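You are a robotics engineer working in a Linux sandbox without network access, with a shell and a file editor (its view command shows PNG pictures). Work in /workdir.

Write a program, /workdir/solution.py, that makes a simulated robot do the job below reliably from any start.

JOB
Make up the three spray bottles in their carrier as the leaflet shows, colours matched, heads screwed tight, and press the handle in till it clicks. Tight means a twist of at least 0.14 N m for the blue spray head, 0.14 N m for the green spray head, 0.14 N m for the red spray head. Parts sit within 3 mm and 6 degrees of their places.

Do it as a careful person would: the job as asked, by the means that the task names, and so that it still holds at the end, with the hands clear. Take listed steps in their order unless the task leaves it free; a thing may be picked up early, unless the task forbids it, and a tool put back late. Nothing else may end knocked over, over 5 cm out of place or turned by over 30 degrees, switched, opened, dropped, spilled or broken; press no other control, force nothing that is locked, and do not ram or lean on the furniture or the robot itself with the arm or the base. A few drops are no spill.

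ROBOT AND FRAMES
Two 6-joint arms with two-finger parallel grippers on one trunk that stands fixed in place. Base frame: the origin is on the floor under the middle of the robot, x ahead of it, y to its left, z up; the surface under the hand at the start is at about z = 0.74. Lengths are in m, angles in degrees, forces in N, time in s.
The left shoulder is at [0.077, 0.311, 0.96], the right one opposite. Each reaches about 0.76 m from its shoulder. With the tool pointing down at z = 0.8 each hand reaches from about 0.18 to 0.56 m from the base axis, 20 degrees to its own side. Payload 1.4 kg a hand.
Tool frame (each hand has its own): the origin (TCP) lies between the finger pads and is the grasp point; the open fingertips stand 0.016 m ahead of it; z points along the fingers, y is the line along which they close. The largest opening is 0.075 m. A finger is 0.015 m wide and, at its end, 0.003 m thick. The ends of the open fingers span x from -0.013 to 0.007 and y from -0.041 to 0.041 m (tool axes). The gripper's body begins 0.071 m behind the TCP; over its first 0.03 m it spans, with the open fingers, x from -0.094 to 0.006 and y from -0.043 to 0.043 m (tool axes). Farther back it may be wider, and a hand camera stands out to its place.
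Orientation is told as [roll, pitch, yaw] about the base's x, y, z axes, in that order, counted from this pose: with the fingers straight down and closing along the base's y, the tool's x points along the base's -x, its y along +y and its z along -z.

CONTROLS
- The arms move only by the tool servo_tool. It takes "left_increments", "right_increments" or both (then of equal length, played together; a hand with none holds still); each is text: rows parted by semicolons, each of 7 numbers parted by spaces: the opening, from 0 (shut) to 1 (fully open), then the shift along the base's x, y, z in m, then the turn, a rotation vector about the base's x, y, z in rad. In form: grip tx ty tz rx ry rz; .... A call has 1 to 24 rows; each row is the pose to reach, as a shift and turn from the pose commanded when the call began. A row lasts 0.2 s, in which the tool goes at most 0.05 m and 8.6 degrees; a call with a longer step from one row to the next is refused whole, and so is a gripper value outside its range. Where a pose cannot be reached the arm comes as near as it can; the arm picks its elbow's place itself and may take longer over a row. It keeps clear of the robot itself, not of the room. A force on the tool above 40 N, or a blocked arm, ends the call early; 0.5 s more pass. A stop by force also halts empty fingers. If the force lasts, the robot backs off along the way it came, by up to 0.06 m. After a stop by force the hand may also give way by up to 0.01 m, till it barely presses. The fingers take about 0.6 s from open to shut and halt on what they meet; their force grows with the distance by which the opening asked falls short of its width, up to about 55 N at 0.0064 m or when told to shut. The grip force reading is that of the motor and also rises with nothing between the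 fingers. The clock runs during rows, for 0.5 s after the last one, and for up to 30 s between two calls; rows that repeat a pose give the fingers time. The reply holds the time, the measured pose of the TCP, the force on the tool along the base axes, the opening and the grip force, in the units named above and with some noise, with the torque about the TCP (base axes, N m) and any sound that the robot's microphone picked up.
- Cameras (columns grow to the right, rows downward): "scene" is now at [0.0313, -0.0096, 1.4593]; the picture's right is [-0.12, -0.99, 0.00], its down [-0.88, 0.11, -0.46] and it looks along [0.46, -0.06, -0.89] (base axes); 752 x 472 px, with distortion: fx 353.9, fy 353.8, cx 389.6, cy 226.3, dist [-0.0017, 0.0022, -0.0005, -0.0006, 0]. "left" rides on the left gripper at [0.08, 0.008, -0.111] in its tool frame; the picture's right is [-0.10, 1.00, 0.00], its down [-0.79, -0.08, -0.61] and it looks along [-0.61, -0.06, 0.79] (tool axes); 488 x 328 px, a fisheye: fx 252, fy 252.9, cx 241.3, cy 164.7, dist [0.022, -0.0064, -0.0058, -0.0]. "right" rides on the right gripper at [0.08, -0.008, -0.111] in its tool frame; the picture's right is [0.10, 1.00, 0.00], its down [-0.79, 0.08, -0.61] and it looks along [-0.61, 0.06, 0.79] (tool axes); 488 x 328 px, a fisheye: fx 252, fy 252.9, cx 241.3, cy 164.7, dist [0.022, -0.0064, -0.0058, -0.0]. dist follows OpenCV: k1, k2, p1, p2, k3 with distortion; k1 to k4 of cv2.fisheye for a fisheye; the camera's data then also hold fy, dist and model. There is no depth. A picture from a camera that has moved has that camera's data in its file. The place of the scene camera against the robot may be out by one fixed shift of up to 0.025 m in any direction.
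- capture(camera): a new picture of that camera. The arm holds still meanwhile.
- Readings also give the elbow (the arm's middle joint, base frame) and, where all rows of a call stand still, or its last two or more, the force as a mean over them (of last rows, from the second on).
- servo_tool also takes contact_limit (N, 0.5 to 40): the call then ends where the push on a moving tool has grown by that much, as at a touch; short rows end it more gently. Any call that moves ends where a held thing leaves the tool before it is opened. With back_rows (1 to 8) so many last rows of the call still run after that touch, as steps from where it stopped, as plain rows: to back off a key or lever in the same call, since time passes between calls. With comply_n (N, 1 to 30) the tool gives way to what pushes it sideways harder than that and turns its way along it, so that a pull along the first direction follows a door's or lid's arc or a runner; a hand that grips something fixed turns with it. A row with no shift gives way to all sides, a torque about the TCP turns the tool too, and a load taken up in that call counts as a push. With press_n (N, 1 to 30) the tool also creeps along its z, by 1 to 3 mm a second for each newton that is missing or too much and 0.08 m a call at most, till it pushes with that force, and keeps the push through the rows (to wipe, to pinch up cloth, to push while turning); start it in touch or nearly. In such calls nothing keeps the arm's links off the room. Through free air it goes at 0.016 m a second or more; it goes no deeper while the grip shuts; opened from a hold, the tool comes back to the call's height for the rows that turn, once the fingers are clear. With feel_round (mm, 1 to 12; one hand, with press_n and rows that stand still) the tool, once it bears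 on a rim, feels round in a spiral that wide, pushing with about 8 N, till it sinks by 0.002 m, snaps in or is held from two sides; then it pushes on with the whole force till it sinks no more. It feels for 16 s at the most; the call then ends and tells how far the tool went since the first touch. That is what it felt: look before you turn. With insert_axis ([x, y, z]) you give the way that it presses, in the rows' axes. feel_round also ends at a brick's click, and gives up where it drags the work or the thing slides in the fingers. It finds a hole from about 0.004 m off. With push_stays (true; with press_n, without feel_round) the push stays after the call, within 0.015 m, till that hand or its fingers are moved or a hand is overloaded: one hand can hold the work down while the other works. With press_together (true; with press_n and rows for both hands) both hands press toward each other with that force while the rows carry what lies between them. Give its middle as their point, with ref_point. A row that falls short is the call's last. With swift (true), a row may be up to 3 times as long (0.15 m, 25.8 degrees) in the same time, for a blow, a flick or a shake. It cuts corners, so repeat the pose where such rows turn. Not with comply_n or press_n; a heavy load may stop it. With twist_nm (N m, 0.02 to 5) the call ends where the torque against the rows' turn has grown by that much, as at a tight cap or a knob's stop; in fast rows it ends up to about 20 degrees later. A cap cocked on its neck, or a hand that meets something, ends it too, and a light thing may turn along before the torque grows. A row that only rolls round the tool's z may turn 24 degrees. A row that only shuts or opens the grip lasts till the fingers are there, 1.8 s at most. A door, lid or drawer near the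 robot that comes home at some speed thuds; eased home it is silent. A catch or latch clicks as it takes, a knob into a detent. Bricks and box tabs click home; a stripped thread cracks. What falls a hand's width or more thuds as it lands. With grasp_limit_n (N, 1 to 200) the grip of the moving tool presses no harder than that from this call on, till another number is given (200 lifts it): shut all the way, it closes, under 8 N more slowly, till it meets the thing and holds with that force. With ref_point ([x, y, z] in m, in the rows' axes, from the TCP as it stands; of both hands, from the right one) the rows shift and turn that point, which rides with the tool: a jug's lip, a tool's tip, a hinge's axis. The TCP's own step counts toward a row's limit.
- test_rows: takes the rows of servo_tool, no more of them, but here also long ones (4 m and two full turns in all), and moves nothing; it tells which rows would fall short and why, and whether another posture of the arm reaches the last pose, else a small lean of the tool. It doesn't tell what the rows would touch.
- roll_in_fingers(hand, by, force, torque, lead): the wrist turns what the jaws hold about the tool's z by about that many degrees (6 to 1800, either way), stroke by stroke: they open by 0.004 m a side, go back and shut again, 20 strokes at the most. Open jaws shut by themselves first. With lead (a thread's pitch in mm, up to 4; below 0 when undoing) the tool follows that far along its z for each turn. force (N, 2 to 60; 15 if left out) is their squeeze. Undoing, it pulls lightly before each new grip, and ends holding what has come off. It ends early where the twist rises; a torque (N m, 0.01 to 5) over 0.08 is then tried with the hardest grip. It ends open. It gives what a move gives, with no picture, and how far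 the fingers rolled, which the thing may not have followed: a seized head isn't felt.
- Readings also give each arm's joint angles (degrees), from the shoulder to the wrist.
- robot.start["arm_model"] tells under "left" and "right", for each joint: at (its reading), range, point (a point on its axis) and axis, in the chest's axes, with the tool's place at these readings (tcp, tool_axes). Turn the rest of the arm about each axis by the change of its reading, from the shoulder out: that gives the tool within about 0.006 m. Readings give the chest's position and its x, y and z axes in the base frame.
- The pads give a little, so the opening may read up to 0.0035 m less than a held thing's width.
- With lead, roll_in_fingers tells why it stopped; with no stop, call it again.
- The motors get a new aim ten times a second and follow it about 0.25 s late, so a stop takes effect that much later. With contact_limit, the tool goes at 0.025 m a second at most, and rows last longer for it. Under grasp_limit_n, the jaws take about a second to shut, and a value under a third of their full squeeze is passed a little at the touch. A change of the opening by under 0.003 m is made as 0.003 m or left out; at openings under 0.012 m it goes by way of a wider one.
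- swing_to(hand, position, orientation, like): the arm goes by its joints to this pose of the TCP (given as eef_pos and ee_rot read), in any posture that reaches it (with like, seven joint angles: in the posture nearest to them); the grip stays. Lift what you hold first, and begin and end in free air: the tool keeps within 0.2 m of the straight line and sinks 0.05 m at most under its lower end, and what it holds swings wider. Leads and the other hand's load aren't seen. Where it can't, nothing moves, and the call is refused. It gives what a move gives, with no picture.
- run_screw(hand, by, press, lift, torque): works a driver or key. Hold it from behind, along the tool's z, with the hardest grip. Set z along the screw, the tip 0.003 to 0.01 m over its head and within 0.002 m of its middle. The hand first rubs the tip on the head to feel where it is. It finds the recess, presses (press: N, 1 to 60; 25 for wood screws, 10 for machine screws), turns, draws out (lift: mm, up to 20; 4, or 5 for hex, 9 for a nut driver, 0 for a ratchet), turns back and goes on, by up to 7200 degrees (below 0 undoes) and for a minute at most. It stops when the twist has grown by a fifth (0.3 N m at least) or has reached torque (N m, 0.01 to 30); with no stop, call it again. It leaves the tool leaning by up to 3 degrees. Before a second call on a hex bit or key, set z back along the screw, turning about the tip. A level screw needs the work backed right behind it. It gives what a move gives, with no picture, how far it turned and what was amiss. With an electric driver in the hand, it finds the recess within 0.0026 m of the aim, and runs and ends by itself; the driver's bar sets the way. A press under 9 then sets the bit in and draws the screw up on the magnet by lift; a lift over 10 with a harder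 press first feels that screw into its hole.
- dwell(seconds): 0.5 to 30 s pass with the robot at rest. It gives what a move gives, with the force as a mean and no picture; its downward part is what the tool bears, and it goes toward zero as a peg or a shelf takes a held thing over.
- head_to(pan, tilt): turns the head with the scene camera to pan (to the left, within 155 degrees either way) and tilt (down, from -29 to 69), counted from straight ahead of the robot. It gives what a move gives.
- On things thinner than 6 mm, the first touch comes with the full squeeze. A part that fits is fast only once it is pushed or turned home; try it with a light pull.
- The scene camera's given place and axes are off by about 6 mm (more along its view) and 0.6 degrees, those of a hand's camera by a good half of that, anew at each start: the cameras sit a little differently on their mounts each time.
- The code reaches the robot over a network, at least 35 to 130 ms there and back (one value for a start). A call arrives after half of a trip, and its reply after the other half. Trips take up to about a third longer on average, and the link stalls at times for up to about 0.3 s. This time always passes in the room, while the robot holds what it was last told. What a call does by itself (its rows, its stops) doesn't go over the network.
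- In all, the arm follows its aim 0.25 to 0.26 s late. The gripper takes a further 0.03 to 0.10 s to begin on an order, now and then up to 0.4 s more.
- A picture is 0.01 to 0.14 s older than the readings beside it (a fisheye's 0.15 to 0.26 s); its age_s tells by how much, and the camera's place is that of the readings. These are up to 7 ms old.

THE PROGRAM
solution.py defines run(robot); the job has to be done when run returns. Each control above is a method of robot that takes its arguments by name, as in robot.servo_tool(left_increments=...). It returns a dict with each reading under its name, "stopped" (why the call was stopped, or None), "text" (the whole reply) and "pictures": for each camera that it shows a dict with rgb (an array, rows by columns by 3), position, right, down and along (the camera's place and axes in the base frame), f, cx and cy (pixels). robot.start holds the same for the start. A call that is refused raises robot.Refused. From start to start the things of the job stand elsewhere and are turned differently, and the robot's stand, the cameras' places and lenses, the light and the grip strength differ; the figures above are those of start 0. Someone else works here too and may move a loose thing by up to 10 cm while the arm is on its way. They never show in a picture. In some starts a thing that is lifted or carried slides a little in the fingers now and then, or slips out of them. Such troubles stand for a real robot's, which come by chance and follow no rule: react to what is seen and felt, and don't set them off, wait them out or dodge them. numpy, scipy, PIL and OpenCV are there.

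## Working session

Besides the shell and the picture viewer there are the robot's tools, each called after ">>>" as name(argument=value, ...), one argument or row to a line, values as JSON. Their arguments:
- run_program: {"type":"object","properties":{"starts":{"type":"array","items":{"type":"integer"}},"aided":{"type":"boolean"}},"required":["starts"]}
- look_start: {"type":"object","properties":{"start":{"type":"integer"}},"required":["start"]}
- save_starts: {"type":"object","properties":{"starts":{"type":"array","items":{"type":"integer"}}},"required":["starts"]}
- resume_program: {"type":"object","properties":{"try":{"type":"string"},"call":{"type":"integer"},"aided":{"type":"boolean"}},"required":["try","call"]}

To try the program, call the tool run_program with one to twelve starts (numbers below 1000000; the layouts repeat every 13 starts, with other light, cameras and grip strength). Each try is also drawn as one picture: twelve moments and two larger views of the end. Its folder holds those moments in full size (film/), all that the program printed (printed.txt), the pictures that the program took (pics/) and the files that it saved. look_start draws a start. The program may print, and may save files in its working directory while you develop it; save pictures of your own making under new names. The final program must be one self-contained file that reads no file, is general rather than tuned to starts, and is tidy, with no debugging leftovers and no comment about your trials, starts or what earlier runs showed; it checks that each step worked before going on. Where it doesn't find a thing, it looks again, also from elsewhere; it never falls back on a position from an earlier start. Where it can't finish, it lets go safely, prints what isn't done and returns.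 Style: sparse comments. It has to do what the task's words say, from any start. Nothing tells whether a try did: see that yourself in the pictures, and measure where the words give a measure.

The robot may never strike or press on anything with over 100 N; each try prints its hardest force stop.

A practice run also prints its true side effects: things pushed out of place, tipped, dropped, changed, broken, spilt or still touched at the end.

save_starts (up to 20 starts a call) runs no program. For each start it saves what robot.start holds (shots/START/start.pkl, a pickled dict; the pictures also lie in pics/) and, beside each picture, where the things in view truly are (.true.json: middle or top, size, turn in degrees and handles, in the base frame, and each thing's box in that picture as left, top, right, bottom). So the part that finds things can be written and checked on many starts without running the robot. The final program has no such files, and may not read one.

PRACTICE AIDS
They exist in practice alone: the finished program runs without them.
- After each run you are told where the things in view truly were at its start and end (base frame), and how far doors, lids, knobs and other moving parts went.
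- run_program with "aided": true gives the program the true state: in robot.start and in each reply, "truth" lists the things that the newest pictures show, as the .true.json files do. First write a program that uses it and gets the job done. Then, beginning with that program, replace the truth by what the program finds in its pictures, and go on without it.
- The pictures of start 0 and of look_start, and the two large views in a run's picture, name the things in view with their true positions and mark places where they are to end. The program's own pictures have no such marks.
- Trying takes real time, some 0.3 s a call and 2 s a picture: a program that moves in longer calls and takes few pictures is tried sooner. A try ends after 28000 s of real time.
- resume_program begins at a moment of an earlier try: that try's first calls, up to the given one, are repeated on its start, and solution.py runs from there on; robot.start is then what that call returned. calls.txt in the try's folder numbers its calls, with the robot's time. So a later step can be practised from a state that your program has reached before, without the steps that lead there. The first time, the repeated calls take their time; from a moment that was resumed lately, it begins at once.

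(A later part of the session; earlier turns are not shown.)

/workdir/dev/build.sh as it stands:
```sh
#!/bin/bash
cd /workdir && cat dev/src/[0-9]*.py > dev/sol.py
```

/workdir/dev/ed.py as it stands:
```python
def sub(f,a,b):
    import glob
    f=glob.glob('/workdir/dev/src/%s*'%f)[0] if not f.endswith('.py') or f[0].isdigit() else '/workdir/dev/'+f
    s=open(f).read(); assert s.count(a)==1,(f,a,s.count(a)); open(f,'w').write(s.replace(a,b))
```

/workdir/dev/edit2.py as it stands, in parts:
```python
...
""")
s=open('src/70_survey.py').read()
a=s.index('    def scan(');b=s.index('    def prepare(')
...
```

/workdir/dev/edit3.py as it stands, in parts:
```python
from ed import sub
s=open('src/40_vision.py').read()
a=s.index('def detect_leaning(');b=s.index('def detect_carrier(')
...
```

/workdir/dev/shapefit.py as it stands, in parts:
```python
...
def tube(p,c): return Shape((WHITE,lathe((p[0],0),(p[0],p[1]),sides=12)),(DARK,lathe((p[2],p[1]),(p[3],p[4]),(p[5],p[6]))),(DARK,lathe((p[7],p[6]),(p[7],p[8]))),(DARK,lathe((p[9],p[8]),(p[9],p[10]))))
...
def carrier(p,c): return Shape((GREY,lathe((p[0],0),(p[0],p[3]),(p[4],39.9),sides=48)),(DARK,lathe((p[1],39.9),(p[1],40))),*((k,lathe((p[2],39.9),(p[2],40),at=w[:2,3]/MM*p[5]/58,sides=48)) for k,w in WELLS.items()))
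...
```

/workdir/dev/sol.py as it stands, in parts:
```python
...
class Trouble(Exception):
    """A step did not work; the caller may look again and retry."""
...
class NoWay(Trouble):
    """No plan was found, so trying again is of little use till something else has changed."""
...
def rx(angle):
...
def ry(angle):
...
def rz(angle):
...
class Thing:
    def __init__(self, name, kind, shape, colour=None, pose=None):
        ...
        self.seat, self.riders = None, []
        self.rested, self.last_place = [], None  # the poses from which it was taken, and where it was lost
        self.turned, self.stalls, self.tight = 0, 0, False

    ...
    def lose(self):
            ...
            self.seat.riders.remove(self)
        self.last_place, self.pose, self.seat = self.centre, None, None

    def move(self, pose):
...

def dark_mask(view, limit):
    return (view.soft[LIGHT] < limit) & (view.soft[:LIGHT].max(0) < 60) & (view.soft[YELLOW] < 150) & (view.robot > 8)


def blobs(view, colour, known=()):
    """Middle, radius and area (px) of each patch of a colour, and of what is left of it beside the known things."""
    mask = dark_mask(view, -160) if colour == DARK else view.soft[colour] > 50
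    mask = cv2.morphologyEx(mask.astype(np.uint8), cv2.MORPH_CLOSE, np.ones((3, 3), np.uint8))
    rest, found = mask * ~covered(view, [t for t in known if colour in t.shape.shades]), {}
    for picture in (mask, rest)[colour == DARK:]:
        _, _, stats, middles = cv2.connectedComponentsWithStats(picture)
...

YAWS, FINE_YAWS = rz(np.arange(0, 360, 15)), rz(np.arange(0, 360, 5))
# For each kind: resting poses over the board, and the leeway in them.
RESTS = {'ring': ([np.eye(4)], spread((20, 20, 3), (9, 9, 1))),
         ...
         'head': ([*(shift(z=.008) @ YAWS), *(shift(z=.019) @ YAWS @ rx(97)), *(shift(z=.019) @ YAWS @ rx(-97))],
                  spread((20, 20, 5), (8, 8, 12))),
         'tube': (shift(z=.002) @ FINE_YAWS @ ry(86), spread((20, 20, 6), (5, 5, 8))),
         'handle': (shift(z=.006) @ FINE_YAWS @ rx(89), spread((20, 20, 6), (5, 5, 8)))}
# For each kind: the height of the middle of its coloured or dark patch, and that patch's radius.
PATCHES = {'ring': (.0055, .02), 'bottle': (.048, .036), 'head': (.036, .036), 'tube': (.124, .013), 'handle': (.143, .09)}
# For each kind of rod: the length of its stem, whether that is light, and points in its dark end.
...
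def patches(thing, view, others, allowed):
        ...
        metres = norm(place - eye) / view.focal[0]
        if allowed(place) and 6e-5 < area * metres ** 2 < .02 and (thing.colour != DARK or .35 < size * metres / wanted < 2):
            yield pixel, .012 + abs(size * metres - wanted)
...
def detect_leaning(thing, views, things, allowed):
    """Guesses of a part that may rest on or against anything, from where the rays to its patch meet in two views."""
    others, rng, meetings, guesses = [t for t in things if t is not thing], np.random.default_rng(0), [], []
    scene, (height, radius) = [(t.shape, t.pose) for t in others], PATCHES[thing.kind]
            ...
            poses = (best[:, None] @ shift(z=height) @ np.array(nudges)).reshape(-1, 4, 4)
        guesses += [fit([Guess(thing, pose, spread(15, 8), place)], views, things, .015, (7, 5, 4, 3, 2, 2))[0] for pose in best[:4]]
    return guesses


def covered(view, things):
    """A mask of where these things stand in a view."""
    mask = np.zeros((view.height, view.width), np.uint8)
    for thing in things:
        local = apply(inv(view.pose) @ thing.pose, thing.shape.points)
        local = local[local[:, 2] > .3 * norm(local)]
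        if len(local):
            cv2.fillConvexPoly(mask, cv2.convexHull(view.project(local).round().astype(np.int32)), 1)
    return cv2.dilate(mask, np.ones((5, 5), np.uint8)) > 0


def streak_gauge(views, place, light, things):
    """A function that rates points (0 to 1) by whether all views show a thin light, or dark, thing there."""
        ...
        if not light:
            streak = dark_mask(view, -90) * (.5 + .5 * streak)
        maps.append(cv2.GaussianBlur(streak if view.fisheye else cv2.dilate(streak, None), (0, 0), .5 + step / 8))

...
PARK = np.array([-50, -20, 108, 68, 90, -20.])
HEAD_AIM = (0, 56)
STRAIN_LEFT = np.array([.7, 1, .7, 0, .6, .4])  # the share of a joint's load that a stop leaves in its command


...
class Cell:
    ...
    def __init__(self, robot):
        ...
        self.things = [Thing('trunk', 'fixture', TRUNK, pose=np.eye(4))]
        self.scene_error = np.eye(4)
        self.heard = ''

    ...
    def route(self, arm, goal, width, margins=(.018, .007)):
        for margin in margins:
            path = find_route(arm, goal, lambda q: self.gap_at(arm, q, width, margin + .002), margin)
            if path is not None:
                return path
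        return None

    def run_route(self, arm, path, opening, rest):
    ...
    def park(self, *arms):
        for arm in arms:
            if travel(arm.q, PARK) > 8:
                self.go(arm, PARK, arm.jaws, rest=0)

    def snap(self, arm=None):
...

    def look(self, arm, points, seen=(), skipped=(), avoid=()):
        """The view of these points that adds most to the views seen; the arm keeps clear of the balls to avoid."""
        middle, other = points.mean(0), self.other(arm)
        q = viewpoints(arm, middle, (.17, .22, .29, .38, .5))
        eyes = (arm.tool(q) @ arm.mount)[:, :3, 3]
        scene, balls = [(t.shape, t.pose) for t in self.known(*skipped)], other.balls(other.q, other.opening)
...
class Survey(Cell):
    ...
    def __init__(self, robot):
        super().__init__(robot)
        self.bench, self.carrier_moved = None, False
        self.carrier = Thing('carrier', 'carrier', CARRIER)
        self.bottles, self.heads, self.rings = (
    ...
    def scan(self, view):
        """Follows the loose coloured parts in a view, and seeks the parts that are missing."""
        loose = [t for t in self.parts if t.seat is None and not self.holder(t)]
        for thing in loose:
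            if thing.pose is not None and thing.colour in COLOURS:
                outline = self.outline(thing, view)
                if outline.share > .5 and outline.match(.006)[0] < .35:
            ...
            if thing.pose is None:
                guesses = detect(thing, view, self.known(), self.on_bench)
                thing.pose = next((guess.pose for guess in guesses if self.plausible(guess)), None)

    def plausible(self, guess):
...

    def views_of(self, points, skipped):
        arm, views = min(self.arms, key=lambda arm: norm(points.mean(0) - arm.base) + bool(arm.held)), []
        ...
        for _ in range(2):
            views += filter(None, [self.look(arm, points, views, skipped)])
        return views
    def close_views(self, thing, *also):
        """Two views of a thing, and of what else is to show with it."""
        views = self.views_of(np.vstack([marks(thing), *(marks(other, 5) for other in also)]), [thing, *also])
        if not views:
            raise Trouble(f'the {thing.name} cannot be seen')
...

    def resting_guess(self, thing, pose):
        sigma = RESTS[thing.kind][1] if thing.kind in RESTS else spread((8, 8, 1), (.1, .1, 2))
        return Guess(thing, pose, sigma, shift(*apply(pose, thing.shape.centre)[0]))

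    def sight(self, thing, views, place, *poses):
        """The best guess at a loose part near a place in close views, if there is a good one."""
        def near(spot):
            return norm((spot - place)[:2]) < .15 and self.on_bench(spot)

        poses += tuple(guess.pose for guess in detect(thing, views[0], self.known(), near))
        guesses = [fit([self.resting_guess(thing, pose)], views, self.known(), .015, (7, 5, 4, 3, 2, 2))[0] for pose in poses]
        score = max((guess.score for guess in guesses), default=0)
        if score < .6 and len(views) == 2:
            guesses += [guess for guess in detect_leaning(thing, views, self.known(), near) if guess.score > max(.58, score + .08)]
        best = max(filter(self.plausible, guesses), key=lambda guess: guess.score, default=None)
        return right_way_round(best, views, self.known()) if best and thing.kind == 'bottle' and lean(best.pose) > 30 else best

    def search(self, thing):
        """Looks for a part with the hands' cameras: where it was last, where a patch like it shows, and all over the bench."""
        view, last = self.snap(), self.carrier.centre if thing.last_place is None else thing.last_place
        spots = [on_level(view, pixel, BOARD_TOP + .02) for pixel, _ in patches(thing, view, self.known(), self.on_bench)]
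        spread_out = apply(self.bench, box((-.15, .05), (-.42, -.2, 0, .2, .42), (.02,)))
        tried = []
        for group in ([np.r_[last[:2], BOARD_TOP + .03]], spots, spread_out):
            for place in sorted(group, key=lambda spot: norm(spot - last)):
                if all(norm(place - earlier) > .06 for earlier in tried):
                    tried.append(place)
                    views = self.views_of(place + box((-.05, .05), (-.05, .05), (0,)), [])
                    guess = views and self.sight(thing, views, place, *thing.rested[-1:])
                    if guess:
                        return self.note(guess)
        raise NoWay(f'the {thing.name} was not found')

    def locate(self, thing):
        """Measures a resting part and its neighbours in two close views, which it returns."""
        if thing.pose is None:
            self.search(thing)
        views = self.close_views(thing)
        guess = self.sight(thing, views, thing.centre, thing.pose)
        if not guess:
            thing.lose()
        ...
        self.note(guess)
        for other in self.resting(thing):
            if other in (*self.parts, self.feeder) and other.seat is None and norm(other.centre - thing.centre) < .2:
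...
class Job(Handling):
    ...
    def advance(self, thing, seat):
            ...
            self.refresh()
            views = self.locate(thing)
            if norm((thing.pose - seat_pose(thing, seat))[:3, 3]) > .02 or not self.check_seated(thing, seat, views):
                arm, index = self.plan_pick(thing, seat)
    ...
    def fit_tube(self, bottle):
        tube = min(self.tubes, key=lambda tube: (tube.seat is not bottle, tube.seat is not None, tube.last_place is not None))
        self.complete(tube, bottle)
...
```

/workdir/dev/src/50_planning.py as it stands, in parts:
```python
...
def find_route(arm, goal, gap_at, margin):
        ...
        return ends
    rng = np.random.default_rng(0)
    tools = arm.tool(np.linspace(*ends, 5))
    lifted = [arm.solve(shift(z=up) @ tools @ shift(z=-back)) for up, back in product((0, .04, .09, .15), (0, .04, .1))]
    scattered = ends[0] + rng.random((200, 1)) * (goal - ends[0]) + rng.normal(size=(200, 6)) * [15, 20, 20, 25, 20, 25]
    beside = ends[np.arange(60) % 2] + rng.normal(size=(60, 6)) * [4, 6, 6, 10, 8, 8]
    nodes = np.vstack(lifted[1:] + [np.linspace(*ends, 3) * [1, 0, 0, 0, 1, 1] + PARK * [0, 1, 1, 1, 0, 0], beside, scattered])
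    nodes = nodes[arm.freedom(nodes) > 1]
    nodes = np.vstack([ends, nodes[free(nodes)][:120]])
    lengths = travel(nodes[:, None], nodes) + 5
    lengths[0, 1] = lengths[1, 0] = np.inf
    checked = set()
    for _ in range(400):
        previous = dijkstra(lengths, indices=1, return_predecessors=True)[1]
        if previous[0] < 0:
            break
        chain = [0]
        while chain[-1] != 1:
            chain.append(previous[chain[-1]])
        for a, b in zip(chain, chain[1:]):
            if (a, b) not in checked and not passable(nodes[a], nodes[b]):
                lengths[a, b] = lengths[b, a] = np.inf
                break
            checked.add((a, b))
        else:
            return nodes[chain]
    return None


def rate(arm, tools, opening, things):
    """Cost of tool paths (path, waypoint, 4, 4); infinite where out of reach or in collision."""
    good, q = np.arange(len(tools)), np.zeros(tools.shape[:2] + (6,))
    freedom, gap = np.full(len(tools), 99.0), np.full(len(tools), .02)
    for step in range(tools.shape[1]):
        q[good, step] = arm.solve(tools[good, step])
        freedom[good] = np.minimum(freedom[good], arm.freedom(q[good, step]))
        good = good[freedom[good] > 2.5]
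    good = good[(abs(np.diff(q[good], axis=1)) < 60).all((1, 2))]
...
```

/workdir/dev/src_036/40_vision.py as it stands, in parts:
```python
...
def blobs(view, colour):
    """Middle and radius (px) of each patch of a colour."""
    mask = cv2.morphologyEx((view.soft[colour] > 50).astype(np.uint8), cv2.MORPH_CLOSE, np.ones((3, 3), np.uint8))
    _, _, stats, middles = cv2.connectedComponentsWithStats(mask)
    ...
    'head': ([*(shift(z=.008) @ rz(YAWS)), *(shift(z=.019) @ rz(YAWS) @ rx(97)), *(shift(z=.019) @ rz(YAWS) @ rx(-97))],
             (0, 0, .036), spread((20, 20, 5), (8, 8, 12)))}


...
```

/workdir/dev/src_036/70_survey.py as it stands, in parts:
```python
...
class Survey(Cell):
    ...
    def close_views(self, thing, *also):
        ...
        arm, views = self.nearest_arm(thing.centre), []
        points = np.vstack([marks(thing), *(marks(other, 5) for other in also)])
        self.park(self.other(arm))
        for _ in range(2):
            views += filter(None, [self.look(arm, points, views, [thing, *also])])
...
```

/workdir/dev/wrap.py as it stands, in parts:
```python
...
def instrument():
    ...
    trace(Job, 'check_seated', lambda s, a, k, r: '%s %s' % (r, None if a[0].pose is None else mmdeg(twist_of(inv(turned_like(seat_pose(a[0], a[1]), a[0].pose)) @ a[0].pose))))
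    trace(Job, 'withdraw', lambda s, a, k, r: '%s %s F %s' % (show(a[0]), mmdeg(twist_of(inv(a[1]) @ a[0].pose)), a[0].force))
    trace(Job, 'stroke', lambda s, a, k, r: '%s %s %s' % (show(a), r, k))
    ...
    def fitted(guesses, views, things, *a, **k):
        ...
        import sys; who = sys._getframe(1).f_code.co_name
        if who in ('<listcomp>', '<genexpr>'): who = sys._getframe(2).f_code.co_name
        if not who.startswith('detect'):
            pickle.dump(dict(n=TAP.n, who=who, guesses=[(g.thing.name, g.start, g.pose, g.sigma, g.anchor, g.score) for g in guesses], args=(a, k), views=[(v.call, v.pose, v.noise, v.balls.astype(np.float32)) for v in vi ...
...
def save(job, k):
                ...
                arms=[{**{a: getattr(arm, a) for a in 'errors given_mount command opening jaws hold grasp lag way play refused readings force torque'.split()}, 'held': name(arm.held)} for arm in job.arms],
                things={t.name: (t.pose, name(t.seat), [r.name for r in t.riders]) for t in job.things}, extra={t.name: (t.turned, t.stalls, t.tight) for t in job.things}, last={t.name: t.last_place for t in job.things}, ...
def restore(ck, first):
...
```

View /workdir/v/a.png

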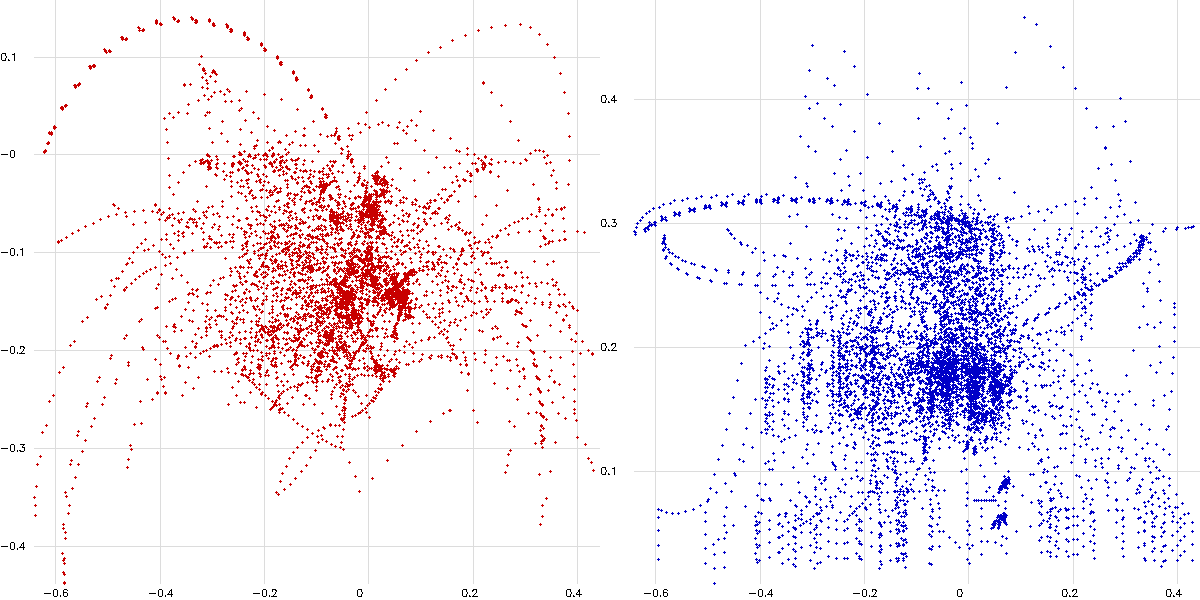

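```bash
cd /workdir/dev; cat > /tmp/e.py <<'E'
from ed import sub
# vision: dark patches are no longer sought as blobs
sub('40','''def dark_mask(view, limit):
    return (view.soft[LIGHT] < limit) & (view.soft[:LIGHT].max(0) < 60) & (view.soft[YELLOW] < 150) & (view.robot > 8)


''','''def covered(view, things):
    """A mask of where these things stand in a view."""
    mask = np.zeros((view.height, view.width), np.uint8)
    for thing in things:
        local = apply(inv(view.pose) @ thing.pose, thing.shape.points)
        local = local[local[:, 2] > .3 * norm(local)]
        if len(local):
            cv2.fillConvexPoly(mask, cv2.convexHull(view.project(local).round().astype(np.int32)), 1)
    return cv2.dilate(mask, np.ones((5, 5), np.uint8)) > 0


''')
s=open('src/40_vision.py').read()
a=s.rindex('def covered');b=s.index('def streak_gauge');s=s[:a]+s[b:]
open('src/40_vision.py','w').write(s)
sub('40','''    mask = dark_mask(view, -160) if colour == DARK else view.soft[colour] > 50
    mask = cv2.morphologyEx(mask.astype(np.uint8), cv2''','''    mask = cv2.morphologyEx((view.soft[colour] > 50).astype(np.uint8), cv2''')
sub('40','(mask, rest)[colour == DARK:]','(mask, rest)')
sub('40','''            streak = dark_mask(view, -90) * (.5 + .5 * streak)
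''','''            dark = (view.soft[LIGHT] < -90) & (view.soft[:LIGHT].max(0) < 60) & (view.soft[YELLOW] < 150)
            streak = dark * (.5 + .5 * streak)
''')
sub('40','''                  spread((20, 20, 5), (8, 8, 12))),
         'tube': (shift(z=.002) @ FINE_YAWS @ ry(86), spread((20, 20, 6), (5, 5, 8))),
         'handle': (shift(z=.006) @ FINE_YAWS @ rx(89), spread((20, 20, 6), (5, 5, 8)))}
''','''                  spread((20, 20, 5), (8, 8, 12)))}
''')
sub('40','''YAWS, FINE_YAWS = rz(np.arange(0, 360, 15)), rz(np.arange(0, 360, 5))
# For each kind: resting''','''YAWS = rz(np.arange(0, 360, 15))
# For each coloured kind: resting''')
sub('40','''# For each kind: the height of the middle of its coloured or dark patch''','''# For each coloured kind: the height of the middle of its coloured patch''')
sub('40',""", 'tube': (.124, .013), 'handle': (.143, .09)}""",'}')
sub('40',''' < .02 and (thing.colour != DARK or .35 < size * metres / wanted < 2):''',''' < .02:''')
sub('40','''        guesses += [fit([Guess(thing, pose, spread(15, 8), place)], views, things, .015, (7, 5, 4, 3, 2, 2))[0] for pose in best[:4]]
    return guesses
''','''        found += list(best[:4])
    return found
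''')
sub('40','''    """Guesses of a part that may rest on or against anything, from where the rays to its patch meet in two views."""
    others, rng, meetings, guesses =''','''    """Rough poses of a part that may rest on or against anything, from where the rays to its patch meet in two views."""
    others, rng, meetings, found =''')
sub('20','''        self.rested, self.last_place = [], None  # the poses from which it was taken, and where it was lost
''','''        self.rested, self.missed = [], []  # the poses from which it was taken, and those at which it was not found
''')
sub('20','''        self.last_place, self.pose, self.seat = self.centre, None, None
''','''        self.missed.append(self.pose)
        self.pose = self.seat = None
''')
sub('20','''        self.missed.append(self.pose)
''','''        self.missed.append(self.pose)
''')
# survey
sub('70','''        self.bench, self.carrier_moved = None, False
''','''        self.overview, self.carrier_moved = None, False
''')
sub('60','''        self.scene_error = np.eye(4)
        self.heard''','''        self.scene_error, self.bench = np.eye(4), None
        self.heard''')
sub('70','''        """Follows the loose coloured parts in a view, and seeks the parts that are missing."""
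        loose = [t for t in self.parts if t.seat is None and not self.holder(t)]
        for thing in loose:
            if thing.pose is not None and thing.colour in COLOURS:
''','''        """Follows the loose coloured parts in a view of the whole bench, and seeks those that are missing."""
        self.overview, loose = view, [t for t in self.coloured if t.seat is None and not self.holder(t)]
        for thing in loose:
            if thing.pose is not None:
''')
s=open('src/70_survey.py').read()
a=s.index('    def resting_guess');b=s.index('        for other in self.resting(thing):')
s=s[:a]+'''    def resting_guess(self, thing, pose):
        sigma = RESTS[thing.kind][1] if thing.kind in RESTS else spread((20, 20, 6), (5, 5, 8))
        return Guess(thing, pose, sigma, shift(*apply(pose, thing.shape.centre)[0]))

    def sight(self, thing, views, place, *poses):
        """The best guess at a loose part near a place in close views, if there is a good one."""
        def near(spot):
            return norm((spot - place)[:2]) < .15 and self.on_bench(spot)

        def best_of_these(guesses):
            return max(filter(self.plausible, guesses), key=lambda guess: guess.score, default=None)

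        known, rod = self.known(), thing.kind in RODS
        poses += () if rod else tuple(guess.pose for guess in detect(thing, views[0], known, near))
        best = best_of_these(fit([self.resting_guess(thing, pose)], views, known, .015, (7, 5, 4, 3, 2, 2))[0] for pose in poses)
        if (not best or best.score < .6 + .1 * rod) and len(views) == 2:
            rough = detect_rod(thing, [*views, self.overview], known, place) if rod else detect_leaning(thing, views, known, near)
            rival = best_of_these(polish(thing, rough, views, known)[:3])
            if rival and rival.score > (.48 if rod else .58) and (not best or rival.evidence > 1.2 * best.evidence):
                best = rival
        return right_way_round(best, views, known) if best and thing.kind == 'bottle' and lean(best.pose) > 30 else best

    def search(self, thing, hints):
        """Looks for a part with the hands' cameras: where it was lost, where something like it shows, and all over the bench."""
        last = apply(thing.missed[0], thing.shape.centre)[0] if thing.missed else self.carrier.centre
        view, below = self.overview, np.r_[last[:2], BOARD_TOP + .03]
        if thing.kind in RODS:
            spots = [apply(pose, thing.shape.centre)[0] for pose in detect_rod(thing, [view], self.known(), below)[:1]]
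        else:
            spots = [on_level(view, pixel, below[2]) for pixel, _ in patches(thing, view, self.known(), self.on_bench)]
        spread_out = apply(self.bench, box((-.15, .05), (-.42, -.2, 0, .2, .42), (.02,)))
        tried = []
        for group in ([below], spots, spread_out):
            for place in sorted(group, key=lambda spot: norm(spot - last)):
                if all(norm(place - earlier) > .05 for earlier in tried):
                    tried.append(place)
                    views = self.views_of(place + box((-.07, .07), (-.07, .07), (0,)), [])
                    guess = views and self.sight(thing, views, place, *hints)
                    if guess:
                        return self.note(guess)
        raise NoWay(f'the {thing.name} was not found')

    def locate(self, thing, *hints):
        """Measures a resting part and its neighbours in two close views, which it returns. Hints are poses it may have."""
        if thing.pose is None:
            self.search(thing, [*hints, *thing.rested[-1:]])
        views = self.close_views(thing)
        guess = self.sight(thing, views, thing.centre, thing.pose)
        if not guess:
            thing.lose()
            raise Trouble(f'the {thing.name} is not where it was')
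        self.note(guess)
        thing.missed.clear()
'''+s[b:]
open('src/70_survey.py','w').write(s)
sub('70','''                guesses = detect(thing, view, self.known(), self.on_bench)
                thing.pose = next((guess.pose for guess in guesses if self.plausible(guess)), None)
''','''                refuted = np.reshape(thing.missed[1:], (-1, 4, 4))[:, :3, 3]
                guesses = filter(self.plausible, detect(thing, view, self.known(), self.on_bench))
                thing.pose = next((g.pose for g in guesses if (norm(refuted - g.pose[:3, 3]) > .02).all()), None)
''')
sub('90','''            views = self.locate(thing)
            if norm((thing.pose - seat_pose(thing, seat))[:3, 3]) > .02 or''','''            place = seat_pose(thing, seat)
            fallen_in = [turned_like(place, pose) for pose in thing.missed[:1] if norm((pose - place)[:2, 3]) < .02]
            views = self.locate(thing, *fallen_in)
            if norm((thing.pose - seat_pose(thing, seat))[:3, 3]) > .02 or''')
sub('90','tube.last_place is not None','not not tube.missed')
sub('90','not not tube.missed','len(tube.missed)')
# routes
sub('60','''        for margin in margins:
            path = find_route(arm, goal, lambda q: self.gap_at(arm, q, width, margin + .002), margin)
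            if path is not None:
                return path
        return None
''','''        """A free way to these joint values; where it can, it keeps a held part low and over the board."""
        def gap_at(q):
            gap = self.gap_at(arm, q, width, margin + .002)
            if penned:
                places = (inv(self.bench) @ arm.tool(np.vstack([arm.q, goal, q])) @ arm.held_middle)[:, :3, 3]
                low, high = np.minimum(PEN[0], places[:2].min(0) - .015), np.maximum(PEN[1], places[:2].max(0) + .03)
                gap[((places < low) | (places > high))[2:].any(1)] = -1
            return gap

        for margin, penned in [(margins[0], True)] * bool(arm.held) + [(margin, False) for margin in margins]:
            path = find_route(arm, goal, gap_at, margin)
            if path is not None:
                return path
        return None
''')
sub('60','arm.held_middle','arm.hold @ shift(*arm.held.shape.centre)')
sub('60','''HEAD_AIM = (0, 56)
''','''HEAD_AIM = (0, 56)
PEN = np.array([[-.21, -.38, 0], [.03, .38, .28]])  # the space over the board for carrying, in the bench's frame
''')
sub('60','''        for arm in arms:
            if travel(arm.q, PARK) > 8:
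                self.go(arm, PARK, arm.jaws, rest=0)
''','''        """Takes arms out of the way; one that holds a part waits over its own end of the board if it can."""
        for arm in arms:
            goal = PARK
            if arm.held:
                depth, across, tilt = grid((-.15, -.08), np.array([.2, .26, .32]) * np.sign(arm.base[1]), (0, 30))
                places = apply(self.bench, np.c_[depth, across, depth * 0 + .24])
                q = arm.solve(shift(*places.T) @ rz(bearing(places - arm.base)) @ ry(-tilt) @ DOWN)
                q = q[arm.freedom(q) > 8]
                goal = [PARK, *q[self.gap_at(arm, q, arm.opening) > .025]][-1] if len(q) else PARK
            if travel(arm.q, goal) > 8:
                self.go(arm, goal, arm.jaws, rest=0)
''')
sub('60','''        q = viewpoints(arm, middle, (.17, .22, .29, .38, .5))
''','''        q = viewpoints(arm, middle, [far for far in (.17, .22, .29, .38, .5) if far > 2 * norm(points - middle).max()])
''')
E
PYTHONPATH=. python /tmp/e.py; ./build.sh; python lint.py; grep -n "last_place" src/*.py wrap.py | cut -c1-120; python - <<'E'
from sol import *
for n,s in (('carrier',CARRIER),('handle',HANDLE),('tube',TUBE),('bottle',bottle_shape(0))):
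    p=marks(Thing('','',s,pose=np.eye(4)));print(n,2*norm(p-p.mean(0)).max())
E
```

```text
unused local lathe ring
unused local loft angles
unused local __init__ rest
unused local finger_balls z
unused local detect sigma
unused local detect_leaning place
unused local detect_leaning scatter
unused local polish rng
unused local polish middle
unused local detect_bench bench
unused local misses pose
unused local follow marks
unused local look scene
unused local look balls
unused local genexpr kind
unused local genexpr build
unused local calibrate_arms misses
unused local advance place
unused local reach wells
unused local plan_haul move
long 793 134
long 1370 133
long 1523 135
wrap.py:88:                things={t.name: (t.pose, name(t.seat), [r.name for r in t.riders]) for t in job.things}, extr
wrap.py:97:    for n, p in ck.get('last', {}).items(): by[n].last_place = p
carrier 0.16037904736224198
handle 0.20016304677275112
tube 0.0869181174533958
bottle 0.11756973944093424
```

```bash
cd /workdir/dev; cat > /tmp/e.py <<'E'
from ed import sub
sub('60','''        q = viewpoints(arm, middle, [far for far in (.17, .22, .29, .38, .5) if far > 2 * norm(points - middle).max()])
''','''        q = viewpoints(arm, middle, [far for far in (.17, .22, .29, .38, .5) if far >= nearest])
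''')
sub('60','skipped=(), avoid=()):','skipped=(), avoid=(), nearest=0):')
sub('70','def views_of(self, points, skipped):','def views_of(self, points, skipped, nearest):')
sub('70','self.look(arm, points, views, skipped)]','self.look(arm, points, views, skipped, nearest=nearest)]')
sub('70','''        views = self.views_of(np.vstack([marks(thing), *(marks(other, 5) for other in also)]), [thing, *also])
''','''        points = np.vstack([marks(thing), *(marks(other, 5) for other in also)])
        views = self.views_of(points, [thing, *also], 1.6 * thing.shape.radius)
''')
sub('70','(0,)), [])','(0,)), [], .2 + thing.shape.radius / 2 - .02)')
sub('70','.2 + thing.shape.radius / 2 - .02','.18 + thing.shape.radius / 2')
sub('20','''        self.rested, self.missed = [], []  # the poses from which it was taken, and those at which it was not found
''','''        self.rested, self.lost = [], []  # the poses from which it was taken, and those at which it was lost
        self.refuted = np.zeros((0, 3))  # places at which a close look did not bear it out
''')
sub('20','self.missed.append','self.lost.append')
sub('70','''                refuted = np.reshape(thing.missed[1:], (-1, 4, 4))[:, :3, 3]
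''','')
sub('70','norm(refuted - g.pose','norm(thing.refuted - g.pose')
sub('70','apply(thing.missed[0], thing.shape.centre)[0] if thing.missed else','apply(thing.lost[0], thing.shape.centre)[0] if thing.lost else')
sub('70','''            thing.lose()
            raise Trouble(f'the {thing.name} is not where it was')
        self.note(guess)
        thing.missed.clear()
''','''            thing.refuted = np.vstack([thing.refuted, thing.pose[:3, 3]])
            thing.lose()
            raise Trouble(f'the {thing.name} is not where it was')
        self.note(guess)
        thing.lost, thing.refuted = [], thing.refuted[:0]
''')
sub('90','thing.missed[:1]','thing.lost[:1]')
sub('90','len(tube.missed)','len(tube.lost)')
s=open('wrap.py').read()
s=s.replace("last={t.name: t.last_place for t in job.things}","lost={t.name: (list(t.lost), t.refuted, list(t.rested)) for t in job.things}")
s=s.replace("    for n, p in ck.get('last', {}).items(): by[n].last_place = p","    for n, p in ck.get('last', {}).items(): by[n].lost = [] if p is None else [shift(*p - by[n].shape.centre)]\n    for n, p in ck.get('lost', {}).items(): by[n].lost, by[n].refuted, by[n].rested = p")
s=s.replace("if not who.startswith('detect'):","if not who.startswith(('detect', 'polish')):")
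s=s.replace("if who in ('<listcomp>', '<genexpr>'): who = sys._getframe(2).f_code.co_name","if who in ('<listcomp>', '<genexpr>'): who = sys._getframe(2).f_code.co_name.replace('best_of_these', 'sight')")
s=s.replace("    trace(Job, 'withdraw'","    trace(Job, 'sight', lambda s, a, k, r: r and '%.2f/%d at %s lean %.0f' % (r.score, r.support, apply(r.pose, r.thing.shape.centre)[0] * 1e3, lean(r.pose)))\n    trace(Job, 'withdraw'")
open('wrap.py','w').write(s)
E
PYTHONPATH=. python /tmp/e.py; ./build.sh; python -c "
from sol import *
print(CARRIER.radius,HANDLE.radius,TUBE.radius,bottle_shape(0).radius,head_shape(0).radius)"
for r in 33 34 36; do grep -n "does not go in" ../runs/037_start$r/log.txt | cut -c1-100; done; grep -n "does not go in" -B32 ../runs/037_start33/log.txt | cut -c1-190 | head -34
```

```text
0.09910827138888961 0.11726817558291208 0.06878161452811819 0.07109501635805102 0.052546407961468346
176: 219  400.1  PRINT Trying again: the red bottle does not go in.
429: 442  897.7  PRINT Trying again: the dip tube 3 does not go in.
448: 456  857.8  PRINT Trying again: the blue head does not go in.
481: 494  920.1  PRINT Trying again: the blue head does not go in.
144- 190  359.9   fit measure_hold red bottle 0.82/143 [-1.  -0.7 -0.1  0.5 -0.2  0.6]
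145- 190  359.9  ===== advance red bottle carrier
146- 190  359.9  insert R carrier
147- 194  371.2   look L [-12.  31.  18.]
148- 196  372.9   look L [-12.  31.  18.]
149- 197  372.9   fit measure_hold red bottle 0.68/279 [ 1.4 -0.3  0.   0.1 -0.6  0.3] | carrier 0.63/382 [ 1.5 -3.4 -2.5  0.   0.1  0.8]
150- 198  374.7   slide R miss [-1.8 -0.1 -0.2 -0.1 -0.  -0.1] F [-0.5 -0.1  0.3]  part [-1.7 -0.2 -0.2]
151- 199  375.9   slide R miss [ 0.1 -0.  -0.4 -0.3  0.   0.1] F [-0.7 -0.6  0.6]  part [ 0.  -0.5 -0.4]
152- 200  377.2    !! servo_tool {'stopped': "stopped in row 4 (right hand): the force on the tool changed by as much as was asked; the commanded pose now lies on the row's line, as far alon
153- 200  377.2   slide R miss [ 0.4  0.4  8.2  0.6 -0.7 -0.1] F [-0.6  0.9 -0.7] CL part [1.3 1.2 8.2]
154- 201  378.4   slide R miss [-1.2  0.3 -2.2 -0.2  0.6  0.4] F [-0.2 -0.4 -1.6]  part [-2.   0.  -2.2]
155- 202  379.6   slide R miss [ 0.9  0.2  1.1  0.6 -0.  -0.3] F [-0.6 -0.6  0.1]  part [1.  1.  1.1]
156- 203  380.7   slide R miss [-0.9 -0.3 -3.  -0.2  0.3  0.1] F [-0.7 -0.1 -0.2]  part [-1.3 -0.6 -3. ]
157- 204  381.9   slide R miss [-0.8 -0.5 -0.7 -0.1  0.1  0. ] F [ 0.  -0.3 -1.1]  part [-0.9 -0.7 -0.7]
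158- 205  383.1   slide R miss [ 0.7 -0.7  1.   0.1 -0.  -0.1] F [-0.2  0.1 -0.9]  part [ 0.7 -0.6  1. ]
159- 206  384.2   slide R miss [-1.3 -1.3 -1.7 -0.3  0.1 -0.3] F [-0.1 -0.4  0.6]  part [-1.4 -1.7 -1.7]
160- 207  385.5    !! servo_tool {'stopped': "stopped in row 4 (right hand): the force on the tool changed by as much as was asked; the commanded pose now lies on the row's line, as far alon
161- 207  385.5   slide R miss [ 0.4  0.1  5.4 -0.1  0.3  0. ] F [ 1.4  0.7 -1.1] CL part [-0.  -0.1  5.4]
162- 208  386.7   slide R miss [-1.3  0.   0.5 -0.5 -0.2  0.3] F [ 0.8  0.5 -1.3]  part [-1.1 -0.6  0.5]
163- 209  387.8   slide R miss [-0.1  0.3  0.2 -0.1  0.2  0. ] F [-0.3  0.1  0.2]  part [-0.4  0.1  0.2]
164- 210  389.2    !! servo_tool {'stopped': "stopped in row 4 (right hand): the force on the tool changed by as much as was asked; the commanded pose now lies on the row's line, as far alon
165- 210  389.2   slide R miss [ 1.6  0.4  7.9  0.8 -1.  -0. ] F [ 1.2  2.  -2.6] CL part [3.  1.4 7.9]
166- 211  390.4   slide R miss [-1.5 -1.  -2.2 -0.3  0.5 -0.2] F [ 0.1 -0.3 -1.2]  part [-2.2 -1.4 -2.2]
167- 212  391.6   slide R miss [-0.7 -0.5 -1.3 -0.4  0.2  0. ] F [-1.1 -0.5  0.5]  part [-0.9 -1.1 -1.3]
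168- 213  392.7   slide R miss [0.9 0.1 1.  0.5 0.1 0. ] F [ 0.6  1.1 -1.4]  part [0.8 0.8 1. ]
169- 214  393.9   slide R miss [ 0.3  0.4 -0.9 -0.  -0.  -0. ] F [ 0.1 -0.2 -0.2]  part [ 0.3  0.4 -0.9]
170- 215  395.1   slide R miss [ 0.3  0.2 -0.3 -0.  -0.1 -0. ] F [ 1.1  0.5 -1.3]  part [ 0.4  0.2 -0.3]
171- 216  396.2   slide R miss [ 0.3  0.3 -0.3  0.   0.   0.1] F [ 0.7  0.6 -1. ]  part [ 0.3  0.3 -0.3]
172- 217  397.8    !! servo_tool {'stopped': "stopped in row 5 (right hand): the force on the tool changed by as much as was asked; the commanded pose now lies on the row's line, as far alon
173- 217  397.8   slide R miss [ 1.2  0.3  8.   0.2 -1.  -0.4] F [-1.7  0.4  1.3] CL part [2.6 0.5 8. ]
174- 218  398.9   slide R miss [ 0.1  0.2 -1.   0.2  0.5  0.3] F [-0.7 -0.3 -0.7]  part [-0.5  0.5 -1. ]
175- 219  400.1   slide R miss [-0.1 -0.5 -0.2 -0.  -0.2 -0.2] F [-0.3 -0.6 -0.6]  part [ 0.2 -0.5 -0.2]
176: 219  400.1  PRINT Trying again: the red bottle does not go in.
```

```bash
cd /workdir/dev; f() { grep -n "$2" -B$3 ../runs/037_start$1/log.txt | grep -v "!! servo_tool {'stopped': \"stopped in row" | cut -d' ' -f2- | cut -c1-175 | grep -v "slide . miss.*\]  part\|withdraw" | tail -$4; }; echo 34; f 34 "does not go in" 40 12; echo 36; f 36 "does not go in" 36 22; for r in 32 34 36; do echo $r; f $r "no free way" 6 7; done
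```

```text
34
408  829.9  insert L green bottle
411  839.9   look R [ -8. -20.   3.]
413  844.9   look R [-19.  -9.   5.]
414  844.9   fit measure_hold dip tube 3 0.72/259 [ 1.2  1.1 -0.1  0.4 -2.3 -0.8] | green bottle 0.52/166 [ 0.7  0.6 -1.7 -0.2 -0.5  0. ]
420  853.8   slide L miss [ 2.2 -3.8  6.  -1.  -0.7  0.2] F [ 1.1 -1.   3.7] CL part [ 4.  -6.3  6.1]
427  863.5   slide L miss [-0.6  1.  -1.6  0.1  0.  -0.1] F [ 1.8 -2.6  1.1] CL part [-0.7  1.4 -1.6]
428  865.7   slide L miss [  9.9 -11.9 100.9  -4.   -3.5  -0.3] F [-1.7  1.2  0. ] CL part [ 18.5 -21.8 101.7]
435  876.0   slide L miss [-1.   0.2 -0.9  0.4 -0.   0.3] F [ 1.4 -1.4  0.9] CL part [-0.9  1.1 -0.9]
436  881.2   slide L miss [-1.  -2.9 17.1 -1.   0.2 -0.4] F [-0.4 -0.4 -1.4] CL part [-1.6 -5.3 17.1]
439  887.7   slide L miss [-0.5  0.3 -1.3  0.   0.6  0.1] F [ 1.9 -2.3  0.8] CL part [-2.   0.4 -1.3]
440  893.1   slide L miss [ 3.7 -2.8 10.8 -1.2 -1.3  0.1] F [-1.   0.   0.2] CL part [ 6.9 -5.9 11. ]
442  897.7  PRINT Trying again: the dip tube 3 does not go in.
36
424  817.5   fit measure_hold blue head 0.75/168 [ 0.7 -0.9 -1.1 -0.5 -0.4 -0.3] | blue bottle 0.52/155 [ 0.1  2.9  1.8 -0.3 -0.5  0. ]
427  821.9   look L [-7. 37. -1.]
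429  823.6   look L [-7. 37. -1.]
430  823.6   fit measure_hold blue head 0.71/161 [-0.3  0.2  0.1  0.2  1.1 -0. ] | blue bottle 0.54/139 [-0.   1.6  0.2  0.4  0.1 -0. ]
436  832.1   slide R miss [ 1.3 -1.   5.4 -1.  -0.8  0. ] F [-1.6 -1.   2.7] CL part [ 1.5 -1.3  5.5]
440  837.4   slide R miss [ 2.   0.   5.6 -0.8 -0.6  0.1] F [-0.5  0.3  2.3] CL part [ 2.2 -0.2  5.7]
447  846.1   slide R miss [ 0.6 -0.5  5.1 -1.1 -0.7  0.1] F [-0.9 -0.2  3. ] CL part [ 0.8 -0.8  5.2]
454  854.9   slide R miss [ 2.5 -1.3  4.8 -1.3 -0.8  0.4] F [-1.4 -1.   3.7] CL part [ 2.8 -1.6  5. ]
456  857.8  PRINT Trying again: the blue head does not go in.
456  857.8  ===== recover
456  857.8  recover
458  858.9   refresh
462  871.0  ===== advance blue head blue bottle
462  871.0  insert R blue bottle
469  889.2   look L [-7. 37. -1.]
471  890.9   look L [-7. 37. -1.]
472  890.9   fit measure_hold blue head 0.67/169 [ 0.6 -0.5  0.2 -0.5 -2.2 -0.1] | blue bottle 0.56/135 [-0.6  0.3 -0.5  0.6  0.3 -0. ]
474  894.7   slide R miss [ 1.4 -1.9  5.6 -0.7 -1.4 -0.1] F [0.1 0.3 3.8] CL part [ 1.9 -2.1  5.8]
478  899.9   slide R miss [ 2.5 -1.   5.9 -0.9 -1.3  0. ] F [-0.3 -0.1  2.8] CL part [ 2.9 -1.3  6.1]
485  908.6   slide R miss [ 2.7 -1.1  5.8 -0.7 -1.   0.5] F [-0.5  0.1  2.9] CL part [ 3.  -1.3  6. ]
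492  917.1   slide R miss [ 1.6 -1.1  6.2 -0.6 -1.1 -0. ] F [-0.7 -1.1  2.2] CL part [ 1.9 -1.2  6.4]
494  920.1  PRINT Trying again: the blue head does not go in.
32
686 1433.8    slide R miss [-0.6 -0.4 -0.2 -0.2  0.  -0.2] F [-0.6  0.3  0.2] CL
687 1435.5   close_in (R,blue head) w33 t-105 open 33.1
689 1437.9   fit measure_hold blue head 0.90/149 [-0.6 -1.1  0.1 -2.1  0.8 -0.7]
689 1437.9  ===== advance blue head blue bottle
689 1437.9  hand_over R 42
689 1437.9  PRINT Trying again: the right arm has no free way.
34
791 1645.7    slide R miss [-0.5 -0.5 -1.3 -0.2 -0.1  0.2] F [ 2.2 -0.3 -0.4] 
792 1647.5   close_in (R,red head) w33 t105 open 33.4
794 1649.9   fit measure_hold red head 0.68/79 [ 0.1 -1.4  2.2 -1.4  0.  -0.5]
794 1649.9  ===== advance red head red bottle
794 1649.9  hand_over R 15
794 1649.9  PRINT Trying again: the right arm has no free way.
36
2000.2   fit measure_hold handle 0.51/82 [-4.6 -6.3 13.8 12.7 10.9  9.3]
2000.2   fit measure_hold handle 0.44/123 [-4.2  7.4 -4.4 -2.6 -1.9 -0.5]
2000.2   fit measure_hold handle 0.35/82 [ 0.5  0.5  0.5  0.7  0.2 -0.9]
2000.2   fit measure_hold handle -0.11/82 [ 0.5 -2.4  0.9  1.  -0.3  0.7]
2000.2  ===== advance handle carrier
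2000.2  hand_over R 311
2000.2  PRINT Trying again: the right arm has no free way.
```

```bash
cd /workdir/dev; cat > u5.py <<'E'
from st import *
for run,n in (('037_start32',689),('037_start34',794),('037_start36',int(sys.argv[1]))):
    j,by,R=state(run,n);arm=j.arms[1];t=arm.held;seat=j.bottles[t.colour] if t.kind=='head' else j.carrier
    cost,act,*d=Plan(j,t,*j.entries(t,seat)).onward(arm,inv(arm.hold),arm.grasp,deep=True);goal=arm.solve(d[0])
    print(run,act,arm.q.round(),goal.round(),'free',arm.freedom(arm.q),arm.freedom(goal),'gaps',j.gap_at(arm,np.array([arm.q,goal]),arm.opening),'other',j.arms[0].q.round())
    t0=time.time();p=j.route(arm,goal,arm.opening);print(None if p is None else len(p),'%.1fs'%(time.time()-t0))
    print((j.gap_at(arm,np.linspace(arm.q,goal,20),arm.opening)*1e3).round())
    print((j.gap_at(arm,arm.solve(shift(z=np.arange(0,.16,.01))@arm.pose),arm.opening)*1e3).round())
E
grep "no free way" ../runs/037_start36/log.txt | cut -c1-20; python u5.py $(grep "no free way" ../runs/037_start36/log.txt | head -1 | awk '{print $1}')
```

```text
1003 2000.2  PRINT T
037_start32 hand over [-21.  47.  75.  66.  87. -95.] [ 48.  34. 119. -63. 126.  45.] free 18.068744130322017 28.354832178025028 gaps [0.026 0.02 ] other [-50. -20. 108.  68.  90. -20.]
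5 2.4s
[ 26.  18.  -1. -16. -19. -20. -11. -11. -12.  -0.   4.  -3. -29. -28. -20.  -4.  10.  11.  13.  20.]
[26. 30. 30. 30. 30. 30. 30. 30. 30. 30. 30. 30. 30. 30. 30. 30.]
037_start34 hand over [-23.  61.  50.  63.  95.  55.] [ 41.  21. 137. -52.  66.   8.] free 22.903387695034787 37.502324024894726 gaps [0.03 0.03] other [-50. -20. 108.  69.  90. -20.]
None 13.8s
[ 30.  12. -16. -31. -41. -35. -16.  -7.  -7. -10. -24. -36. -30. -22. -13. -18. -19. -10.  13.  30.]
[30. 30. 30. 28. 23. 23. 23. 23. 23. 24. 30. 30. 30. 30. 30. 30.]
037_start36 hand over [-20.  66.  46.  58.  63.  29.] [ 69.  17. 117.  21. 129. -36.] free 18.42202259677677 30.73954786848232 gaps [0.021 0.02 ] other [-50. -21. 108.  69.  90. -20.]
None 22.7s
[ 21. -12. -46. -44. -34. -22. -16. -21. -13. -23. -29. -26. -20.   1.   9.  13.  19.  20.  25.  20.]
[21. 21. 21. 22. 24. 25. 27. 27. 27. 30. 30. 30. 30. 30. 30. 30.]
```

```bash
cd /workdir/dev; cat > u6.py <<'E'
from st import *
out=[]
for run in sys.argv[2:]:
    f=open(f'/workdir/runs/{run}/ck.pkl','rb');C=[]
    while True:
        try: C.append(pickle.load(f))
        except Exception: break
    st0=pickle.load(open('/workdir/shots/0/start.pkl','rb'))
    for c in C:
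        if c['step']=='advance' and any(a['held'] for a in c['arms']):
            j=restore(c,st0);arm=[a for a in j.arms if a.held][0];t=arm.held
            seat=j.carrier if t.kind in('bottle','handle') else j.bottles[t.colour] if t.kind!='tube' else [b for b in j.bottles.values() if not any(r.kind=='tube' for r in b.riders)][0]
            cost,act,*d=Plan(j,t,*j.entries(t,seat)).onward(arm,inv(arm.hold),arm.grasp,deep=True)
            if cost<np.inf: out.append((run,c,arm.side,act,arm.solve(d[0] if act=='hand over' else d[0][0]@inv(arm.hold))))
pickle.dump(out,open(sys.argv[1],'wb'));print(len(out))
E
export OMP_NUM_THREADS=1; python u6.py rb1.pkl 037_start{32,34,27} & python u6.py rb2.pkl 037_start{36,38,30}; wait
cat > u7.py <<'E'
from st import *
import sol
st0=pickle.load(open('/workdir/shots/0/start.pkl','rb'));res=[]
plain=sol.find_route;cnt=[0]
def fr(*a): cnt[0]+=1;return plain(*a)
sol.find_route=fr
for run,c,side,act,goal in pickle.load(open(sys.argv[1],'rb')):
    j=restore(c,st0);arm=j.arms[side=='right'];o=j.other(arm);o.readings=o.readings_for(PARK);cnt[0]=0
    t0=time.time();p=j.route(arm,goal,arm.opening);dt=time.time()-t0
    res.append((cnt[0] if p is not None else 9,dt,np.nan if p is None else travel(p[1:],p[:-1]).sum()/max(1,travel(p[0],p[-1])),0 if p is None else len(p)))
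    if p is None or cnt[0]>1: print(run[-2:],c['n'],act,res[-1][0],'%.1f'%dt,end=' | ')
res=np.array(res);print();print(len(res),'tries',np.bincount(res[:,0].astype(int)),'time',res[:,1].mean().round(2),res[:,1].max().round(1),'stretch',np.nanmean(res[:,2]).round(3),'nodes',res[:,3].mean().round(2))
E
python u7.py rb1.pkl > /tmp/o1 & python u7.py rb2.pkl; wait; cat /tmp/o1
```

```text
53
58
36 1003 hand over 9 17.9 | 
58 tries [ 0 57  0  0  0  0  0  0  0  1] time 0.63 17.9 stretch 1.088 nodes 2.97
34 666 hand over 2 5.2 | 34 794 hand over 9 12.4 | 27 855 insert 2 3.9 | 
53 tries [ 0 50  2  0  0  0  0  0  0  1] time 0.76 12.4 stretch 1.095 nodes 3.15
```

```bash
cd /workdir/dev; cat > /tmp/e.py <<'E'
s=open('src/50_planning.py').read()
a=s.index('    rng = np.random.default_rng(0)\n    tools = arm.tool(np.linspace(*ends, 5))');b=s.index('def rate(')
s=s[:a]+'''    rng = np.random.default_rng(0)
    tools, shares = arm.tool(np.linspace(*ends, 5)), rng.random((300, 1))
    lifted = [arm.solve(shift(z=up) @ tools @ shift(z=-back)) for up, back in product((0, .04, .09, .15), (0, .04, .1))]
    scattered = ends[0] + shares * (goal - ends[0]) + rng.normal(size=(300, 6)) * [15, 20, 20, 25, 20, 25]
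    beside = ends[np.arange(60) % 2] + rng.normal(size=(60, 6)) * [4, 6, 6, 10, 8, 8]
    aloft = arm.tool(ends[0] + np.clip(shares + .25 * rng.normal(size=(300, 6)), 0, 1) * (goal - ends[0]))
    aloft[:, :3, 3] = (np.c_[1 - shares, shares] @ end_tools[:, :3, 3]) + rng.uniform([-.05, -.05, 0], [.05, .05, .2], (300, 3))
    drawn_back = np.linspace(*ends, 3) * [1, 0, 0, 0, 1, 1] + PARK * [0, 1, 1, 1, 0, 0]
    nodes = ends
    for group in (np.vstack(lifted[1:]), drawn_back, beside, scattered, arm.solve(aloft)):
        group = group[arm.freedom(group) > 1]
        nodes = np.vstack([nodes, group[free(group)][:50]]) if len(group) else nodes
    lengths = (travel(nodes[:, None], nodes) + 10) ** 1.3
    lengths[0, 1] = lengths[1, 0] = np.inf
    checked = set()
    for _ in range(400):
        previous = dijkstra(lengths, indices=1, return_predecessors=True)[1]
        if previous[0] < 0:
            break
        chain = [0]
        while chain[-1] != 1:
            chain.append(previous[chain[-1]])
        for a, b in zip(chain, chain[1:]):
            if (a, b) not in checked and not passable(nodes[a], nodes[b]):
                lengths[a, b] = lengths[b, a] = np.inf
                break
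            checked.add((a, b))
        else:
            for i in range(len(chain) - 2, 0, -1):
                if passable(nodes[chain[i - 1]], nodes[chain[i + 1]]):
                    del chain[i]
            return nodes[chain]
    return None


'''+s[b:]
open('src/50_planning.py','w').write(s)
E
python /tmp/e.py; ./build.sh; export OMP_NUM_THREADS=1; python u7.py rb1.pkl > /tmp/o1 & python u7.py rb2.pkl; wait; cat /tmp/o1
```

```text
36 863 insert 9 7.7 | 
58 tries [ 0 57  0  0  0  0  0  0  0  1] time 0.4 7.7 stretch 1.07 nodes 3.14

53 tries [ 0 53] time 0.41 3.4 stretch 1.089 nodes 3.55
```

```bash
cd /workdir/dev; cat > u8.py <<'E'
from st import *
st0=pickle.load(open('/workdir/shots/0/start.pkl','rb'))
for run,c,side,act,goal in pickle.load(open('rb2.pkl','rb')):
  if c['n']==863:
    j=restore(c,st0);arm=j.arms[side=='right'];o=j.other(arm);o.readings=o.readings_for(PARK)
    print(arm.held.name,arm.q.round(),goal.round(),arm.pose[:3,3],arm.tool(goal)[:3,3])
    print((j.gap_at(arm,np.linspace(arm.q,goal,30),arm.opening)*1e3).round())
    for q in (arm.q,goal):
        for d in np.r_[np.eye(3),-np.eye(3)[:2]]:
            Q=arm.solve(shift(*np.outer(d,np.arange(0,.1,.01)))@arm.tool(q));ok=np.isfinite(Q).all(1);print(d,(j.gap_at(arm,Q[ok],arm.opening)*1e3).round(),arm.freedom(Q).min().round())
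E
python u8.py
```

```text
green head [-26.  35. 102.  15.  99.  55.] [ 51.  46.  99.  78. 160. -46.] [ 0.491 -0.493  0.812] [ 0.379 -0.155  0.926]
[ 11.  -3. -14. -26. -37. -42. -46. -43. -23. -10.  -9.  -5.  -4. -14. -25. -36. -41. -23. -16. -26. -31. -37. -28. -18. -11.  -7.  -6.  -1.   4.  11.]
[1. 0. 0.] [ 11.  11.   2.  -6.  -9. -11. -13.  -9.   1.  10.] 43.0
[0. 1. 0.] [ 11.   7.   6.   6.   2.  -5. -10. -11. -20. -19.] 49.0
[0. 0. 1.] [11. 17. 21. 21. 21. 22. 21. 18. 17. 17.] 49.0
[-1. -0. -0.] [11. 11. 11. 11. 12. 12. 13. 13. 13. 14.] 42.0
[-0. -1. -0.] [11. 19. 19. 22. 25. 30. 30. 30. 30. 30.] 39.0
[1. 0. 0.] [ 11.   8.   5.   1.   1.  -2. -11. -17. -22. -24.] 2.0
[0. 1. 0.] [11. 11. 11. 11. 15. 15. 22. 28. 30. 30.] -19.0
[0. 0. 1.] [11. 18. 23. 30. 30. 30. 30. 30. 30. 30.] -8.0
[-1. -0. -0.] [ 11.  11.  11.  11.  10.  -0.  -7.  -7. -13. -18.] -1.0
[-0. -1. -0.] [ 11.   8.   3.  -0.  -6.  -5.  -8.  -9.  -9. -10.] 2.0
```

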